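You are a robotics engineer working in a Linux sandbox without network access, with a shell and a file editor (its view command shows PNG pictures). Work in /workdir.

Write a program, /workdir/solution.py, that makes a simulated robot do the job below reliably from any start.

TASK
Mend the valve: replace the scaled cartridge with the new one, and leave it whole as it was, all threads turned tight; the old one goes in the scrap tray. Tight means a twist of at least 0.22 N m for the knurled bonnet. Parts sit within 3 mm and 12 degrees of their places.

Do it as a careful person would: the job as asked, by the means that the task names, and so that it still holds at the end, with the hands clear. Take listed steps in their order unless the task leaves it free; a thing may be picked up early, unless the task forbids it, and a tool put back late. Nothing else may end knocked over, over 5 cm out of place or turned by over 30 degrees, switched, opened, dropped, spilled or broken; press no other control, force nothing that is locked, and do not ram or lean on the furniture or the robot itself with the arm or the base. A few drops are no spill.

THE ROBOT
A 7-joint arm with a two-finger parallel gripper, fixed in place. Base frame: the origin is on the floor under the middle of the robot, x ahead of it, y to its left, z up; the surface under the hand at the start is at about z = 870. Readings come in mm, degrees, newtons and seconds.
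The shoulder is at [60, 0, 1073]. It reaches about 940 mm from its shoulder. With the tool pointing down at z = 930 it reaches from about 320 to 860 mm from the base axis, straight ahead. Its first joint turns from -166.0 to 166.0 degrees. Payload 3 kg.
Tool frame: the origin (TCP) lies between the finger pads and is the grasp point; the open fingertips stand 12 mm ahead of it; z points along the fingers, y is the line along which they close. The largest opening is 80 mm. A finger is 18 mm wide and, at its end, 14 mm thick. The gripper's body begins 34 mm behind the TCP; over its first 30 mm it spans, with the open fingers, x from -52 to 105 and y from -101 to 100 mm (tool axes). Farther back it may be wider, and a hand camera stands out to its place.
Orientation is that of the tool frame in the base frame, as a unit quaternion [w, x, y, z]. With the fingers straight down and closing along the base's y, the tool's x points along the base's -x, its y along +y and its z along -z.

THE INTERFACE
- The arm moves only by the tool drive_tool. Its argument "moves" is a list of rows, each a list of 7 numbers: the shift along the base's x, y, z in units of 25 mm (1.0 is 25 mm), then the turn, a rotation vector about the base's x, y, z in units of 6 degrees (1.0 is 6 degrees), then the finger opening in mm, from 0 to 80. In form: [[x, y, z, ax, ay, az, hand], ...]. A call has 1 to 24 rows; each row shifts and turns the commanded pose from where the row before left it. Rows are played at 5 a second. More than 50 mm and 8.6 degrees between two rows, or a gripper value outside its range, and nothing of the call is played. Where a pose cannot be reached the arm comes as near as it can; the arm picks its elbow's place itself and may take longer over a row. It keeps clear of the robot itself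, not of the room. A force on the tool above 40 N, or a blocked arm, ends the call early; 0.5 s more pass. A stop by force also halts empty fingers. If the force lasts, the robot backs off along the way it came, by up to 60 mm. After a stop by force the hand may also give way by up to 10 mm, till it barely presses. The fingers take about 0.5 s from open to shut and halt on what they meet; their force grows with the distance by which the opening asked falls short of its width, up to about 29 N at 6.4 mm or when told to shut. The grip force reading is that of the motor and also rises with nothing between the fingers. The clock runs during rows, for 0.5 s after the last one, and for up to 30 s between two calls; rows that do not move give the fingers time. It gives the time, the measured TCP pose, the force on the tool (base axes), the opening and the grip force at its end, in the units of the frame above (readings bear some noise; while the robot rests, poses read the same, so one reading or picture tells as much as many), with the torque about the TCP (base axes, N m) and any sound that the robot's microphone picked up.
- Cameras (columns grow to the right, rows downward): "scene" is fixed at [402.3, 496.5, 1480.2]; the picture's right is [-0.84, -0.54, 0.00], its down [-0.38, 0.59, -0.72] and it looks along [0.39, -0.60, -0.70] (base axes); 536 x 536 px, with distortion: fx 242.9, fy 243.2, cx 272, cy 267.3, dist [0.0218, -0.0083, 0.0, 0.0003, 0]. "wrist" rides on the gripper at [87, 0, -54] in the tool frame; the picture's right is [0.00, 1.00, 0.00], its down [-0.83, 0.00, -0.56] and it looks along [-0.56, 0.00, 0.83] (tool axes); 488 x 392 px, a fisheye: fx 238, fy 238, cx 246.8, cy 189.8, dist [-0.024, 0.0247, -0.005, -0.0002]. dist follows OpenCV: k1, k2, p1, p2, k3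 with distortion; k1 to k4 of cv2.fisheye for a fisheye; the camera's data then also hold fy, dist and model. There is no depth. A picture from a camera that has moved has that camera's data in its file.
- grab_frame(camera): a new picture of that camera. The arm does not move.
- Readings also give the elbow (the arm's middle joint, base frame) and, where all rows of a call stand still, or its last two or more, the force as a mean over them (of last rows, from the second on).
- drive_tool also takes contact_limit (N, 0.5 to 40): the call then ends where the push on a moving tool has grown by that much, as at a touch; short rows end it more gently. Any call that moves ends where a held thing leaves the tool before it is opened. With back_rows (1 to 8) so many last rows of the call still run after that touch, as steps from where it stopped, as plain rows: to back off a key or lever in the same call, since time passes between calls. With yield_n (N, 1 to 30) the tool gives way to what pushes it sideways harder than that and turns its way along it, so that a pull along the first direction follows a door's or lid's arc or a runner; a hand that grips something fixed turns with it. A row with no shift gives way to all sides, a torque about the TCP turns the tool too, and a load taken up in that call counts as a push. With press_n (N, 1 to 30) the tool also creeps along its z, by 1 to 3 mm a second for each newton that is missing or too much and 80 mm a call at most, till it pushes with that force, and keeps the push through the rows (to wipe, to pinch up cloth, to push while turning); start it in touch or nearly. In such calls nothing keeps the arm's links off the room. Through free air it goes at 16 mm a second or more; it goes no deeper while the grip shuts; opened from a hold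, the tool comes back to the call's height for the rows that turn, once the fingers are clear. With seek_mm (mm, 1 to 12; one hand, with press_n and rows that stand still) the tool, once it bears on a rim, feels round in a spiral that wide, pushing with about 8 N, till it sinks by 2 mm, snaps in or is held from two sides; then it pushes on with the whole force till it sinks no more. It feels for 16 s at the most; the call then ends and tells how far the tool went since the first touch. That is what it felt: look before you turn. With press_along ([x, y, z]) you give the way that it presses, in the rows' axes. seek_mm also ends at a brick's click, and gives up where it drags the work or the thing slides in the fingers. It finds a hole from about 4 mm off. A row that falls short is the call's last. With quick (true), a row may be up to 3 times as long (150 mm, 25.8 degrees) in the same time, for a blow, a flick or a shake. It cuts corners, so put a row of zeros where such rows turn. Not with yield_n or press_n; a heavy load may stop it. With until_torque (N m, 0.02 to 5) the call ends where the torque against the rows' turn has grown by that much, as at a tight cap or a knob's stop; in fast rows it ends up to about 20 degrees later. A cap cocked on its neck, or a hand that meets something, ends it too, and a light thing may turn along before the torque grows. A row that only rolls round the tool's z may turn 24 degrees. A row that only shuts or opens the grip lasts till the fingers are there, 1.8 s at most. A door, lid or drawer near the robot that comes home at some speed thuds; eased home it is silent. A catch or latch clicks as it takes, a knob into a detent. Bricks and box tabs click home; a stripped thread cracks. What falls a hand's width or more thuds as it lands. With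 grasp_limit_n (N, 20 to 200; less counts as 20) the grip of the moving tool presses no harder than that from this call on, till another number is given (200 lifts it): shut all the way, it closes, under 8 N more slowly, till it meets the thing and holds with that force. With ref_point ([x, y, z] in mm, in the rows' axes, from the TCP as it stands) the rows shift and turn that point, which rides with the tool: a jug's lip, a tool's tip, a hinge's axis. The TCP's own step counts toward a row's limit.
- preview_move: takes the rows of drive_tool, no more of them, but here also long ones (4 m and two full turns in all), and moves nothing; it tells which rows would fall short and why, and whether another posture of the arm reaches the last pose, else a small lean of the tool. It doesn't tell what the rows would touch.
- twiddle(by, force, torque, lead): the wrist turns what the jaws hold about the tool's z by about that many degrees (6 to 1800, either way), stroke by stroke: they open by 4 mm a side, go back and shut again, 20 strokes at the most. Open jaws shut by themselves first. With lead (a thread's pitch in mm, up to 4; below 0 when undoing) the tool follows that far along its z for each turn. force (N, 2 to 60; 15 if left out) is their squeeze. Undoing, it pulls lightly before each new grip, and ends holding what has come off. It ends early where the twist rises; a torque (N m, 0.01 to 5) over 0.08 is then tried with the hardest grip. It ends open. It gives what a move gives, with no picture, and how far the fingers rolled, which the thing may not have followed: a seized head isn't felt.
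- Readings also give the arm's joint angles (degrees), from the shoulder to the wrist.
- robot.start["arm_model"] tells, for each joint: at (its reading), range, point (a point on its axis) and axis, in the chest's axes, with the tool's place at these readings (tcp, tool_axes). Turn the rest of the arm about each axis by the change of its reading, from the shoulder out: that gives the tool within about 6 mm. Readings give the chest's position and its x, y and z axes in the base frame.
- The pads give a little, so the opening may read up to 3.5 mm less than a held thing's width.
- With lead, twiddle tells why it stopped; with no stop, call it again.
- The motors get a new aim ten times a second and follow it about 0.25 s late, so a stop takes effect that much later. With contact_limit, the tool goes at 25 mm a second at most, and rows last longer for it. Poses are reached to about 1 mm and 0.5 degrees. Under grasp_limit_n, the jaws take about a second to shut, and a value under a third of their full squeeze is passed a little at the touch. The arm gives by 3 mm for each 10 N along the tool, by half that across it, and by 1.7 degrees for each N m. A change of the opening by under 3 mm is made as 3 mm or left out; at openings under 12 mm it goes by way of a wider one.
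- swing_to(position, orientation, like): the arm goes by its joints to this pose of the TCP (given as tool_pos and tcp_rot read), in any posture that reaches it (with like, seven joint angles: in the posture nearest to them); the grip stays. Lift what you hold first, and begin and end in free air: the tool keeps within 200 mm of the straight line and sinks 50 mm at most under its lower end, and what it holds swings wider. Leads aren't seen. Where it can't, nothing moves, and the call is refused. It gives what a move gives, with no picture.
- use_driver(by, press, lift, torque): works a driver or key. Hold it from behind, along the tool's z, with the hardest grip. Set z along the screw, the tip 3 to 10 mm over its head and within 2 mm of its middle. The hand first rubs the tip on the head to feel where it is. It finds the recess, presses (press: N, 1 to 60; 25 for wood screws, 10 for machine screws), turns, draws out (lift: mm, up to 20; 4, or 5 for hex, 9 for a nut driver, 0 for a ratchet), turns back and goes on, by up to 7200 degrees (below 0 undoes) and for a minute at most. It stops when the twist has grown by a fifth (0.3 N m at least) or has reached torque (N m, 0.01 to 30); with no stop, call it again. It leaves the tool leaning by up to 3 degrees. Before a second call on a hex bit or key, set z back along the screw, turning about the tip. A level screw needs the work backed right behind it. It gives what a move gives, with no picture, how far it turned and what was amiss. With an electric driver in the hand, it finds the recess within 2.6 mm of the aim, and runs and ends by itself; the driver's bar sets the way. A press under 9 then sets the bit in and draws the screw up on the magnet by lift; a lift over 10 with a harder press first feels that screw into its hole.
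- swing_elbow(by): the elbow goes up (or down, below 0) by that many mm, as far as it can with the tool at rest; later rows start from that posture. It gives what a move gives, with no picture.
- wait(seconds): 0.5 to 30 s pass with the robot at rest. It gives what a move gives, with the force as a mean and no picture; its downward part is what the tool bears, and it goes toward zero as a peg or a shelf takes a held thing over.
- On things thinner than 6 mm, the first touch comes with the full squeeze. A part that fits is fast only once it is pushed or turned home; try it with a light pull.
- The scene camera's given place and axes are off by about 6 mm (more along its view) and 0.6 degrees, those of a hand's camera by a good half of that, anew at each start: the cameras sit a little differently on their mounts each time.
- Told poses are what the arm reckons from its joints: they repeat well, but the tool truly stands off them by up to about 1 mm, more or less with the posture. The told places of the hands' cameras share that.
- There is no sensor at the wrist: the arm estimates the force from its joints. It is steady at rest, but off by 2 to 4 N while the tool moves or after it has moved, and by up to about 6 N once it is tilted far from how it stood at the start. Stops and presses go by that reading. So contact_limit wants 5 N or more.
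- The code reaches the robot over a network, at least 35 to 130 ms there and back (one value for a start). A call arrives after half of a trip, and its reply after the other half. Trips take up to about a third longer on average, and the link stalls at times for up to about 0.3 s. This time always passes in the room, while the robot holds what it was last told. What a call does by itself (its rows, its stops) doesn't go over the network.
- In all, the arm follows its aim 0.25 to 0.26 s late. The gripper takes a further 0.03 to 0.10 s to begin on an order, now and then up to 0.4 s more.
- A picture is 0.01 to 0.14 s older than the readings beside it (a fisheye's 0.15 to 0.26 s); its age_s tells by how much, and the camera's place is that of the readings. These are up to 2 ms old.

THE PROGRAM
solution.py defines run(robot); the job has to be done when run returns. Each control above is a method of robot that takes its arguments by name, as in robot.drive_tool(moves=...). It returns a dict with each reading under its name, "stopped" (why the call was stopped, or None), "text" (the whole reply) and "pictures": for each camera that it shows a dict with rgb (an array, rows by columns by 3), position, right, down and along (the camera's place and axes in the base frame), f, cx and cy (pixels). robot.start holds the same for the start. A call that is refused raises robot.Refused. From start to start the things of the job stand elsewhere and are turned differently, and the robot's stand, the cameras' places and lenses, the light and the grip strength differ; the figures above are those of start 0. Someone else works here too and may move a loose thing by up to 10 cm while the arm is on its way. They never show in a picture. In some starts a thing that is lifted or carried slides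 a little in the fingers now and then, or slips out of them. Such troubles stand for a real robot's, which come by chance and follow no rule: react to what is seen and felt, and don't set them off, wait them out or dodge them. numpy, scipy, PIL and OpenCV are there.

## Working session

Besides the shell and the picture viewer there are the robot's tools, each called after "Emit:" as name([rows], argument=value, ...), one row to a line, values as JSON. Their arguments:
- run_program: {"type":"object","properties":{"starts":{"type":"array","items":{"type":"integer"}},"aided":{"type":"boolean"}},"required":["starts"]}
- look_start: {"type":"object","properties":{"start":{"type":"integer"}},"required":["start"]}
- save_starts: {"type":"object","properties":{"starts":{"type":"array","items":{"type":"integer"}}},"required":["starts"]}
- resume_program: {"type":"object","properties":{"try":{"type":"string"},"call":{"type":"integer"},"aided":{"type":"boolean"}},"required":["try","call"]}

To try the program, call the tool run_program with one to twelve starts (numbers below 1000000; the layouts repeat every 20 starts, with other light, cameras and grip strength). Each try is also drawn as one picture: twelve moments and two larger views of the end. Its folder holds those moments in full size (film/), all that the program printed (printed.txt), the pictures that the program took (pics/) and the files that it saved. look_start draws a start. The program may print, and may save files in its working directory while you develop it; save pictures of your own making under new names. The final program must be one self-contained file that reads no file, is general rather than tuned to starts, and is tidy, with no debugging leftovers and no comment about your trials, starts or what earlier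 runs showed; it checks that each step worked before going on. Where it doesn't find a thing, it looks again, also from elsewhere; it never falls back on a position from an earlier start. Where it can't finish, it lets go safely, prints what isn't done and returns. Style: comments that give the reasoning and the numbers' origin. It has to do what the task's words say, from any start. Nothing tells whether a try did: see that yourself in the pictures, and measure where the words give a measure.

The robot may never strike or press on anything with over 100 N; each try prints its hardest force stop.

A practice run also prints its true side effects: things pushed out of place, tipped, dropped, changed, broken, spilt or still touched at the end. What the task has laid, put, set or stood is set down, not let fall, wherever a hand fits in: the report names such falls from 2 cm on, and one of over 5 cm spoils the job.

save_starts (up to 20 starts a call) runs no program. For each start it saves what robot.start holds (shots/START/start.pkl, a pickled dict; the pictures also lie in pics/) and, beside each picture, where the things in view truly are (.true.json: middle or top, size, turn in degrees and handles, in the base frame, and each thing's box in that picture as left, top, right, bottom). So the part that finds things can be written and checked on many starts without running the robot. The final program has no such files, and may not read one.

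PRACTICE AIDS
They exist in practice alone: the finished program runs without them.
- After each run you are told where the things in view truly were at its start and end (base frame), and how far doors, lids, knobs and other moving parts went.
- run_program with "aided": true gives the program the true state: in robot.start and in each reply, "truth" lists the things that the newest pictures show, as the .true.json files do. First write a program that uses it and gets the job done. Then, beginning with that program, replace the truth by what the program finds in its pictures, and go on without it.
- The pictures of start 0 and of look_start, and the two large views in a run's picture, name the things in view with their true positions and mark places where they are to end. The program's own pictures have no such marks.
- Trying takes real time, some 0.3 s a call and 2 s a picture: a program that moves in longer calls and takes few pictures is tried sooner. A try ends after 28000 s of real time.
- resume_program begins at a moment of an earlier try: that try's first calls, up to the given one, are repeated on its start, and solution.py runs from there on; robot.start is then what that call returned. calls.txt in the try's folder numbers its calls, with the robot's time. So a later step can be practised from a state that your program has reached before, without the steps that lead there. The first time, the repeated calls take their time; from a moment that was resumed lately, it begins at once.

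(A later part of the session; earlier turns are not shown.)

Emit:
run_program(starts=[210,211,212,213,214,215,216,217,218,219])

```text
start 210: the program ran to its end; ended at 364 s after 279 calls; force stops 0; side effects: none; picture: runs/039_start210/film.png
truly, at the start (base frame, mm): new cartridge middle [509.0, 346.0, 900.0], turned -10.0 degrees; knurled bonnet middle [605.0, 225.0, 973.0], turned -90.0 degrees; scaled cartridge middle [604.0, 225.0, 972.0], turned -90.0 degrees; tray top [530.0, 459.0, 874.0], turned -78.0 degrees; shower valve middle [605.0, 225.0, 920.0], turned -90.0 degrees; scrap tray middle [530.0, 459.0, 881.0], turned -78.0 degrees; stone sample middle [520.0, 69.0, 878.0], turned -96.0 degrees; canvas drop cloth middle [717.0, 445.0, 891.0], its own corners [[695.0, 453.0, 872.0], [773.0, 321.0, 871.0], [711.0, 394.0, 928.0], [612.0, 581.0, 872.0]], 17% lying open
truly, at the end (base frame, mm): new cartridge middle [602.0, 225.0, 972.0], turned -91.0 degrees; knurled bonnet middle [604.0, 226.0, 973.0], turned 48.0 degrees; scaled cartridge middle [529.0, 458.0, 904.0], turned -90.0 degrees; tray top [530.0, 459.0, 874.0], turned -78.0 degrees; shower valve middle [604.0, 226.0, 920.0], turned -90.0 degrees; canvas drop cloth middle [717.0, 445.0, 891.0], its own corners [[695.0, 453.0, 872.0], [773.0, 321.0, 871.0], [711.0, 394.0, 928.0], [612.0, 581.0, 872.0]], 17% lying open; scrap tray middle [530.0, 459.0, 881.0], turned -78.0 degrees; stone sample middle [520.0, 69.0, 878.0], turned -96.0 degrees; flood light head middle [758.0, -95.0, 1023.0], turned to 0.0 degrees (shut 0.0, open 60.0)
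truly, parts that move: flood light head turns from 0 (shut) to 60 (open) degrees: 0 at the start, 0 to 0 on the way, 0 at the end; island cabinet drawer slides from 0 (shut) to 400 (open) mm: 0 at the start, 0 to 0 on the way, 0 at the end; drawer cabinet drawer slides from 0 (shut) to 400 (open) mm: 0 at the start, 0 to 0 on the way, 0 at the end; flood light switch turns from 0 (shut) to 50 (open) degrees: -0 at the start, -0 to -0 on the way, -0 at the end
Trouble: the part slipped out of the fingers.
The bonnet is tight, at 0.44 N m.
The valve is mended.

start 211: the program ran to its end; ended at 367 s after 277 calls; force stops 0; side effects: none; picture: runs/039_start211/film.png
truly, at the start (base frame, mm): new cartridge middle [418.0, 328.0, 900.0], turned 47.0 degrees; knurled bonnet middle [505.0, 225.0, 973.0], turned -90.0 degrees; scaled cartridge middle [504.0, 225.0, 972.0], turned -90.0 degrees; tray top [421.0, 474.0, 874.0], turned -87.0 degrees; shower valve middle [505.0, 225.0, 920.0], turned -90.0 degrees; stone sample middle [420.0, 69.0, 878.0], turned -96.0 degrees; stone sample middle [421.0, -62.0, 878.0], turned -90.0 degrees; scrap tray middle [421.0, 474.0, 881.0], turned -87.0 degrees
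truly, at the end (base frame, mm): new cartridge middle [503.0, 225.0, 972.0], turned -89.0 degrees; knurled bonnet middle [504.0, 225.0, 973.0], turned 41.0 degrees; scaled cartridge middle [420.0, 473.0, 904.0], turned -90.0 degrees; tray top [421.0, 474.0, 874.0], turned -87.0 degrees; shower valve middle [504.0, 225.0, 920.0], turned -90.0 degrees; canvas drop cloth middle [617.0, 445.0, 891.0], its own corners [[595.0, 453.0, 872.0], [673.0, 321.0, 871.0], [611.0, 394.0, 928.0], [512.0, 581.0, 872.0]], 17% lying open; stone sample middle [420.0, 69.0, 878.0], turned -96.0 degrees; scrap tray middle [421.0, 474.0, 881.0], turned -87.0 degrees; flood light head middle [658.0, -95.0, 1023.0], turned to 0.0 degrees (shut 0.0, open 60.0); shower valve leaflet middle [812.0, 443.0, 1003.0], turned -89.0 degrees
truly, parts that move: flood light head turns from 0 (shut) to 60 (open) degrees: 0 at the start, 0 to 0 on the way, 0 at the end; island cabinet drawer slides from 0 (shut) to 400 (open) mm: 0 at the start, 0 to 0 on the way, 0 at the end; drawer cabinet drawer slides from 0 (shut) to 400 (open) mm: 0 at the start, 0 to 0 on the way, 0 at the end
Trouble: the part slipped out of the fingers.
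The bonnet is tight, at 0.63 N m.
The valve is mended.

start 212: the program ran to its end; ended at 341 s after 265 calls; force stops 0; side effects: none; picture: runs/039_start212/film.png
truly, at the start (base frame, mm): new cartridge middle [450.0, 257.0, 900.0], turned -66.0 degrees; knurled bonnet middle [605.0, 125.0, 973.0], turned -90.0 degrees; scaled cartridge middle [604.0, 125.0, 972.0], turned -90.0 degrees; tray top [558.0, 311.0, 874.0], turned -93.0 degrees; stone sample middle [520.0, -30.0, 878.0], turned -96.0 degrees; stone sample middle [521.0, -162.0, 878.0], turned -90.0 degrees; shower valve middle [605.0, 125.0, 920.0], turned -90.0 degrees; flood light head middle [758.0, -194.0, 1023.0], turned to 0.0 degrees (shut 0.0, open 60.0)
truly, at the end (base frame, mm): new cartridge middle [602.0, 126.0, 972.0], turned -91.0 degrees; knurled bonnet middle [604.0, 125.0, 973.0], turned -42.0 degrees; scaled cartridge middle [557.0, 311.0, 904.0], turned -105.0 degrees; tray top [558.0, 311.0, 874.0], turned -93.0 degrees; shower valve middle [604.0, 125.0, 920.0], turned -90.0 degrees; scrap tray middle [558.0, 311.0, 881.0], turned -93.0 degrees; canvas drop cloth middle [717.0, 345.0, 891.0], its own corners [[694.0, 353.0, 872.0], [772.0, 221.0, 871.0], [711.0, 295.0, 928.0], [612.0, 481.0, 872.0]], 17% lying open; stone sample middle [520.0, -30.0, 878.0], turned -96.0 degrees; flood light head middle [758.0, -194.0, 1023.0], turned to 0.0 degrees (shut 0.0, open 60.0)
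truly, parts that move: flood light head turns from 0 (shut) to 60 (open) degrees: 0 at the start, 0 to 0 on the way, 0 at the end; island cabinet drawer slides from 0 (shut) to 400 (open) mm: 0 at the start, 0 to 0 on the way, 0 at the end; drawer cabinet drawer slides from 0 (shut) to 400 (open) mm: 0 at the start, 0 to 0 on the way, 0 at the end
The bonnet is tight, at 0.38 N m.
The valve is mended.

start 213: the program ran to its end; ended at 404 s after 301 calls; force stops 0; side effects: none; picture: runs/039_start213/film.png
truly, at the start (base frame, mm): new cartridge middle [519.0, 241.0, 900.0], turned -103.0 degrees; knurled bonnet middle [605.0, 125.0, 973.0], turned -90.0 degrees; scaled cartridge middle [604.0, 125.0, 972.0], turned -90.0 degrees; tray top [502.0, 380.0, 874.0], turned -89.0 degrees; scrap tray middle [502.0, 380.0, 881.0], turned -89.0 degrees; shower valve middle [605.0, 125.0, 920.0], turned -90.0 degrees; stone sample middle [520.0, -30.0, 878.0], turned -96.0 degrees
truly, at the end (base frame, mm): new cartridge middle [603.0, 126.0, 972.0], turned -90.0 degrees; knurled bonnet middle [605.0, 126.0, 973.0], turned -42.0 degrees; scaled cartridge middle [501.0, 379.0, 904.0], turned -90.0 degrees; tray top [502.0, 380.0, 874.0], turned -89.0 degrees; shower valve middle [605.0, 126.0, 920.0], turned -90.0 degrees; canvas drop cloth middle [717.0, 345.0, 891.0], its own corners [[694.0, 353.0, 872.0], [772.0, 221.0, 871.0], [711.0, 295.0, 928.0], [612.0, 481.0, 872.0]], 17% lying open; stone sample middle [520.0, -30.0, 878.0], turned -96.0 degrees; scrap tray middle [502.0, 380.0, 881.0], turned -89.0 degrees; flood light head middle [758.0, -194.0, 1023.0], turned to 0.0 degrees (shut 0.0, open 60.0); shower valve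 leaflet middle [939.0, 321.0, 1003.0], turned -93.0 degrees
truly, parts that move: flood light head turns from 0 (shut) to 60 (open) degrees: 0 at the start, 0 to 0 on the way, 0 at the end; island cabinet drawer slides from 0 (shut) to 400 (open) mm: 0 at the start, 0 to 0 on the way, 0 at the end; drawer cabinet drawer slides from 0 (shut) to 400 (open) mm: 0 at the start, 0 to 0 on the way, 0 at the end; flood light switch turns from 0 (shut) to 50 (open) degrees: -0 at the start, -0 to -0 on the way, -0 at the end
Trouble: the part slipped out of the fingers.
The bonnet is tight, at 0.40 N m.
The valve is mended.

start 214: the program ran to its end; ended at 382 s after 279 calls; force stops 0; side effects: none; picture: runs/039_start214/film.png
truly, at the start (base frame, mm): new cartridge middle [455.0, 262.0, 900.0], turned -157.0 degrees; knurled bonnet middle [555.0, 175.0, 973.0], turned -90.0 degrees; scaled cartridge middle [554.0, 175.0, 972.0], turned -90.0 degrees; tray top [465.0, 422.0, 874.0], turned -99.0 degrees; flood light head middle [708.0, -144.0, 1023.0], turned to 0.0 degrees (shut 0.0, open 60.0); stone sample middle [470.0, 20.0, 878.0], turned -96.0 degrees; shower valve middle [555.0, 175.0, 920.0], turned -90.0 degrees; stone sample middle [471.0, -112.0, 878.0], turned -90.0 degrees
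truly, at the end (base frame, mm): new cartridge middle [554.0, 176.0, 972.0], turned -90.0 degrees; knurled bonnet middle [556.0, 176.0, 973.0], turned -46.0 degrees; scaled cartridge middle [464.0, 422.0, 904.0], turned -91.0 degrees; tray top [465.0, 422.0, 874.0], turned -99.0 degrees; shower valve middle [556.0, 176.0, 920.0], turned -90.0 degrees; canvas drop cloth middle [667.0, 395.0, 891.0], its own corners [[644.0, 403.0, 872.0], [722.0, 271.0, 871.0], [661.0, 345.0, 928.0], [562.0, 531.0, 872.0]], 17% lying open; stone sample middle [470.0, 20.0, 878.0], turned -96.0 degrees; scrap tray middle [465.0, 422.0, 881.0], turned -99.0 degrees; flood light head middle [708.0, -144.0, 1023.0], turned to 0.0 degrees (shut 0.0, open 60.0); shower valve leaflet middle [895.0, 351.0, 1003.0], turned -85.0 degrees
truly, parts that move: flood light head turns from 0 (shut) to 60 (open) degrees: 0 at the start, 0 to 0 on the way, 0 at the end; island cabinet drawer slides from 0 (shut) to 400 (open) mm: 0 at the start, 0 to 0 on the way, 0 at the end; drawer cabinet drawer slides from 0 (shut) to 400 (open) mm: 0 at the start, 0 to 0 on the way, 0 at the end
Trouble: the part slipped out of the fingers.
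The bonnet is tight, at 0.64 N m.
The valve is mended.

start 215: the program ran to its end; ended at 351 s after 266 calls; force stops 0; side effects: none; picture: runs/039_start215/film.png
truly, at the start (base frame, mm): new cartridge middle [468.0, 419.0, 900.0], turned -94.0 degrees; knurled bonnet middle [605.0, 275.0, 973.0], turned -90.0 degrees; scaled cartridge middle [603.0, 275.0, 972.0], turned -90.0 degrees; tray top [580.0, 423.0, 874.0], turned -123.0 degrees
truly, at the end (base frame, mm): new cartridge middle [603.0, 276.0, 972.0], turned -90.0 degrees; knurled bonnet middle [605.0, 275.0, 973.0], turned -54.0 degrees; scaled cartridge middle [579.0, 422.0, 904.0], turned -90.0 degrees; tray top [580.0, 423.0, 874.0], turned -123.0 degrees; shower valve middle [605.0, 275.0, 920.0], turned -90.0 degrees; scrap tray middle [580.0, 423.0, 881.0], turned -123.0 degrees; canvas drop cloth middle [717.0, 495.0, 891.0], its own corners [[694.0, 503.0, 872.0], [772.0, 371.0, 871.0], [711.0, 445.0, 928.0], [612.0, 631.0, 872.0]], 17% lying open; stone sample middle [520.0, 120.0, 878.0], turned -96.0 degrees; flood light head middle [758.0, -44.0, 1023.0], turned to 0.0 degrees (shut 0.0, open 60.0); shower valve leaflet middle [939.0, 444.0, 1003.0], turned -86.0 degrees
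truly, parts that move: flood light head turns from 0 (shut) to 60 (open) degrees: 0 at the start, 0 to 0 on the way, 0 at the end; island cabinet drawer slides from 0 (shut) to 400 (open) mm: 0 at the start, 0 to 0 on the way, 0 at the end; drawer cabinet drawer slides from 0 (shut) to 400 (open) mm: 0 at the start, 0 to 0 on the way, 0 at the end
The bonnet is tight, at 0.59 N m.
The valve is mended.

start 216: the program ran to its end; ended at 342 s after 260 calls; force stops 0; side effects: none; picture: runs/039_start216/film.png
truly, at the start (base frame, mm): new cartridge middle [403.0, 337.0, 900.0], turned -95.0 degrees; knurled bonnet middle [555.0, 175.0, 973.0], turned -90.0 degrees; scaled cartridge middle [554.0, 175.0, 972.0], turned -90.0 degrees; tray top [505.0, 370.0, 874.0], turned -90.0 degrees; shower valve middle [555.0, 175.0, 920.0], turned -90.0 degrees; stone sample middle [470.0, 19.0, 878.0], turned -96.0 degrees; stone sample middle [471.0, -112.0, 878.0], turned -90.0 degrees; flood light head middle [708.0, -145.0, 1023.0], turned to 0.0 degrees (shut 0.0, open 60.0); scrap tray middle [505.0, 370.0, 881.0], turned -90.0 degrees
truly, at the end (base frame, mm): new cartridge middle [555.0, 176.0, 972.0], turned -91.0 degrees; knurled bonnet middle [556.0, 175.0, 973.0], turned -45.0 degrees; scaled cartridge middle [505.0, 371.0, 904.0], turned -90.0 degrees; tray top [505.0, 370.0, 874.0], turned -90.0 degrees; shower valve middle [556.0, 175.0, 920.0], turned -90.0 degrees; scrap tray middle [505.0, 370.0, 881.0], turned -90.0 degrees; canvas drop cloth middle [667.0, 395.0, 891.0], its own corners [[645.0, 403.0, 872.0], [723.0, 271.0, 871.0], [661.0, 344.0, 928.0], [562.0, 531.0, 872.0]], 17% lying open; stone sample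 middle [470.0, 19.0, 878.0], turned -96.0 degrees; flood light head middle [708.0, -145.0, 1023.0], turned to 0.0 degrees (shut 0.0, open 60.0)
truly, parts that move: flood light head turns from 0 (shut) to 60 (open) degrees: 0 at the start, 0 to 0 on the way, 0 at the end; island cabinet drawer slides from 0 (shut) to 400 (open) mm: 0 at the start, 0 to 0 on the way, 0 at the end; drawer cabinet drawer slides from 0 (shut) to 400 (open) mm: 0 at the start, 0 to 0 on the way, 0 at the end; flood light switch turns from 0 (shut) to 50 (open) degrees: -0 at the start, -0 to -0 on the way, -0 at the end
The bonnet is tight, at 0.43 N m.
The valve is mended.

start 217: the program ran to its end; ended at 374 s after 285 calls; force stops 0; side effects: none; picture: runs/039_start217/film.png
truly, at the start (base frame, mm): new cartridge middle [455.0, 311.0, 900.0], turned -81.0 degrees; knurled bonnet middle [555.0, 225.0, 973.0], turned -90.0 degrees; scaled cartridge middle [554.0, 225.0, 972.0], turned -90.0 degrees; tray top [552.0, 361.0, 874.0], turned -88.0 degrees; shower valve middle [555.0, 225.0, 920.0], turned -90.0 degrees; stone sample middle [470.0, 69.0, 878.0], turned -96.0 degrees; scrap tray middle [552.0, 361.0, 881.0], turned -88.0 degrees; flood light head middle [708.0, -95.0, 1023.0], turned to 0.0 degrees (shut 0.0, open 60.0); stone sample middle [471.0, -62.0, 878.0], turned -90.0 degrees; canvas drop cloth middle [667.0, 445.0, 891.0], its own corners [[645.0, 453.0, 872.0], [723.0, 321.0, 871.0], [661.0, 394.0, 928.0], [562.0, 581.0, 872.0]], 17% lying open
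truly, at the end (base frame, mm): new cartridge middle [554.0, 225.0, 972.0], turned -90.0 degrees; knurled bonnet middle [555.0, 225.0, 973.0], turned -50.0 degrees; scaled cartridge middle [551.0, 360.0, 904.0], turned -120.0 degrees; tray top [552.0, 361.0, 874.0], turned -88.0 degrees; shower valve middle [555.0, 225.0, 920.0], turned -90.0 degrees; scrap tray middle [552.0, 361.0, 881.0], turned -88.0 degrees; canvas drop cloth middle [667.0, 445.0, 891.0], its own corners [[645.0, 453.0, 872.0], [723.0, 321.0, 871.0], [661.0, 394.0, 928.0], [562.0, 581.0, 872.0]], 17% lying open; stone sample middle [470.0, 69.0, 878.0], turned -96.0 degrees; shower valve leaflet middle [865.0, 378.0, 1003.0], turned -91.0 degrees; flood light head middle [708.0, -95.0, 1023.0], turned to 0.0 degrees (shut 0.0, open 60.0)
truly, parts that move: flood light head turns from 0 (shut) to 60 (open) degrees: 0 at the start, 0 to 0 on the way, 0 at the end; island cabinet drawer slides from 0 (shut) to 400 (open) mm: 0 at the start, 0 to 0 on the way, 0 at the end; drawer cabinet drawer slides from 0 (shut) to 400 (open) mm: 0 at the start, 0 to 0 on the way, 0 at the end
Trouble: the part slipped out of the fingers.
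The bonnet is tight, at 0.53 N m.
The valve is mended.

start 218: the program ran to its end; ended at 379 s after 277 calls; force stops 0; side effects: none; picture: runs/039_start218/film.png
truly, at the start (base frame, mm): new cartridge middle [654.0, 309.0, 900.0], turned -55.0 degrees; knurled bonnet middle [655.0, 125.0, 973.0], turned -90.0 degrees; scaled cartridge middle [654.0, 125.0, 972.0], turned -90.0 degrees; tray top [558.0, 405.0, 874.0], turned -85.0 degrees; stone sample middle [570.0, -31.0, 878.0], turned -96.0 degrees; shower valve middle [655.0, 125.0, 920.0], turned -90.0 degrees; stone sample middle [571.0, -162.0, 878.0], turned -90.0 degrees; scrap tray middle [558.0, 405.0, 881.0], turned -85.0 degrees; flood light head middle [808.0, -195.0, 1023.0], turned to 0.0 degrees (shut 0.0, open 60.0)
truly, at the end (base frame, mm): new cartridge middle [651.0, 126.0, 972.0], turned -91.0 degrees; knurled bonnet middle [653.0, 125.0, 973.0], turned -43.0 degrees; scaled cartridge middle [555.0, 405.0, 904.0], turned -90.0 degrees; tray top [558.0, 405.0, 874.0], turned -85.0 degrees; shower valve middle [653.0, 125.0, 920.0], turned -91.0 degrees; canvas drop cloth middle [767.0, 345.0, 891.0], its own corners [[745.0, 353.0, 872.0], [823.0, 221.0, 871.0], [761.0, 294.0, 928.0], [662.0, 481.0, 872.0]], 17% lying open; stone sample middle [570.0, -31.0, 878.0], turned -96.0 degrees; scrap tray middle [558.0, 405.0, 881.0], turned -85.0 degrees; flood light head middle [808.0, -195.0, 1023.0], turned to 0.0 degrees (shut 0.0, open 60.0); shower valve leaflet middle [981.0, 324.0, 1003.0], turned -83.0 degrees
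truly, parts that move: flood light head turns from 0 (shut) to 60 (open) degrees: 0 at the start, 0 to 0 on the way, 0 at the end; island cabinet drawer slides from 0 (shut) to 400 (open) mm: 0 at the start, 0 to 0 on the way, 0 at the end; drawer cabinet drawer slides from 0 (shut) to 400 (open) mm: 0 at the start, 0 to 0 on the way, 0 at the end
The bonnet is tight, at 0.86 N m.
The valve is mended.

start 219: the program ran to its end; ended at 355 s after 262 calls; force stops 0; side effects: none; picture: runs/039_start219/film.png
truly, at the start (base frame, mm): new cartridge middle [567.0, 228.0, 900.0], turned -169.0 degrees; knurled bonnet middle [655.0, 125.0, 973.0], turned -90.0 degrees; scaled cartridge middle [654.0, 125.0, 972.0], turned -90.0 degrees; tray top [575.0, 390.0, 874.0], turned -79.0 degrees; scrap tray middle [575.0, 390.0, 881.0], turned -79.0 degrees
truly, at the end (base frame, mm): new cartridge middle [653.0, 125.0, 972.0], turned -90.0 degrees; knurled bonnet middle [654.0, 125.0, 973.0], turned -42.0 degrees; scaled cartridge middle [573.0, 391.0, 904.0], turned -105.0 degrees; tray top [575.0, 390.0, 874.0], turned -79.0 degrees; shower valve middle [654.0, 125.0, 920.0], turned -90.0 degrees; canvas drop cloth middle [767.0, 345.0, 891.0], its own corners [[745.0, 353.0, 872.0], [823.0, 221.0, 871.0], [761.0, 294.0, 928.0], [662.0, 481.0, 872.0]], 17% lying open; stone sample middle [570.0, -31.0, 878.0], turned -96.0 degrees; scrap tray middle [575.0, 390.0, 881.0], turned -79.0 degrees; flood light head middle [808.0, -195.0, 1023.0], turned to 0.0 degrees (shut 0.0, open 60.0); shower valve leaflet middle [986.0, 305.0, 1003.0], turned -91.0 degrees
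truly, parts that move: flood light head turns from 0 (shut) to 60 (open) degrees: 0 at the start, 0 to 0 on the way, 0 at the end; island cabinet drawer slides from 0 (shut) to 400 (open) mm: 0 at the start, 0 to 0 on the way, 0 at the end; drawer cabinet drawer slides from 0 (shut) to 400 (open) mm: 0 at the start, 0 to 0 on the way, 0 at the end; flood light switch turns from 0 (shut) to 50 (open) degrees: -0 at the start, -0 to -0 on the way, -0 at the end
The bonnet is tight, at 0.55 N m.
The valve is mended.
```

```bash
cd /workdir && cmp solution.py final_v2.py && wc -l solution.py && ls runs | tail -15 && ls runs/039*
```

```text
1491 solution.py
035_start110
035_start205
036_start205
037_start205
038_start205
039_start210
039_start211
039_start212
039_start213
039_start214
039_start215
039_start216
039_start217
039_start218
039_start219
runs/039_start210:
calls.txt
film
film.png
pics
printed.txt
solution.py

runs/039_start211:
calls.txt
film
film.png
pics
printed.txt
solution.py

runs/039_start212:
calls.txt
film
film.png
pics
printed.txt
solution.py

runs/039_start213:
calls.txt
film
film.png
pics
printed.txt
solution.py

runs/039_start214:
calls.txt
film
film.png
pics
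printed.txt
solution.py

runs/039_start215:
calls.txt
film
film.png
pics
printed.txt
solution.py

runs/039_start216:
calls.txt
film
film.png
pics
printed.txt
solution.py

runs/039_start217:
calls.txt
film
film.png
pics
printed.txt
solution.py

runs/039_start218:
calls.txt
film
film.png
pics
printed.txt
solution.py

runs/039_start219:
calls.txt
film
film.png
pics
printed.txt
solution.py
```

```bash
cd /workdir && for s in 210 211 212 213 214 215 216 217 218 219; do echo "== $s"; cat runs/039_start$s/printed.txt | cut -c1-250; done
```

```text
== 210
Trouble: the part slipped out of the fingers.
The bonnet is tight, at 0.44 N m.
The valve is mended.
== 211
Trouble: the part slipped out of the fingers.
The bonnet is tight, at 0.63 N m.
The valve is mended.
== 212
The bonnet is tight, at 0.38 N m.
The valve is mended.
== 213
Trouble: the part slipped out of the fingers.
The bonnet is tight, at 0.40 N m.
The valve is mended.
== 214
Trouble: the part slipped out of the fingers.
The bonnet is tight, at 0.64 N m.
The valve is mended.
== 215
The bonnet is tight, at 0.59 N m.
The valve is mended.
== 216
The bonnet is tight, at 0.43 N m.
The valve is mended.
== 217
Trouble: the part slipped out of the fingers.
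The bonnet is tight, at 0.53 N m.
The valve is mended.
== 218
The bonnet is tight, at 0.86 N m.
The valve is mended.
== 219
The bonnet is tight, at 0.55 N m.
The valve is mended.
```

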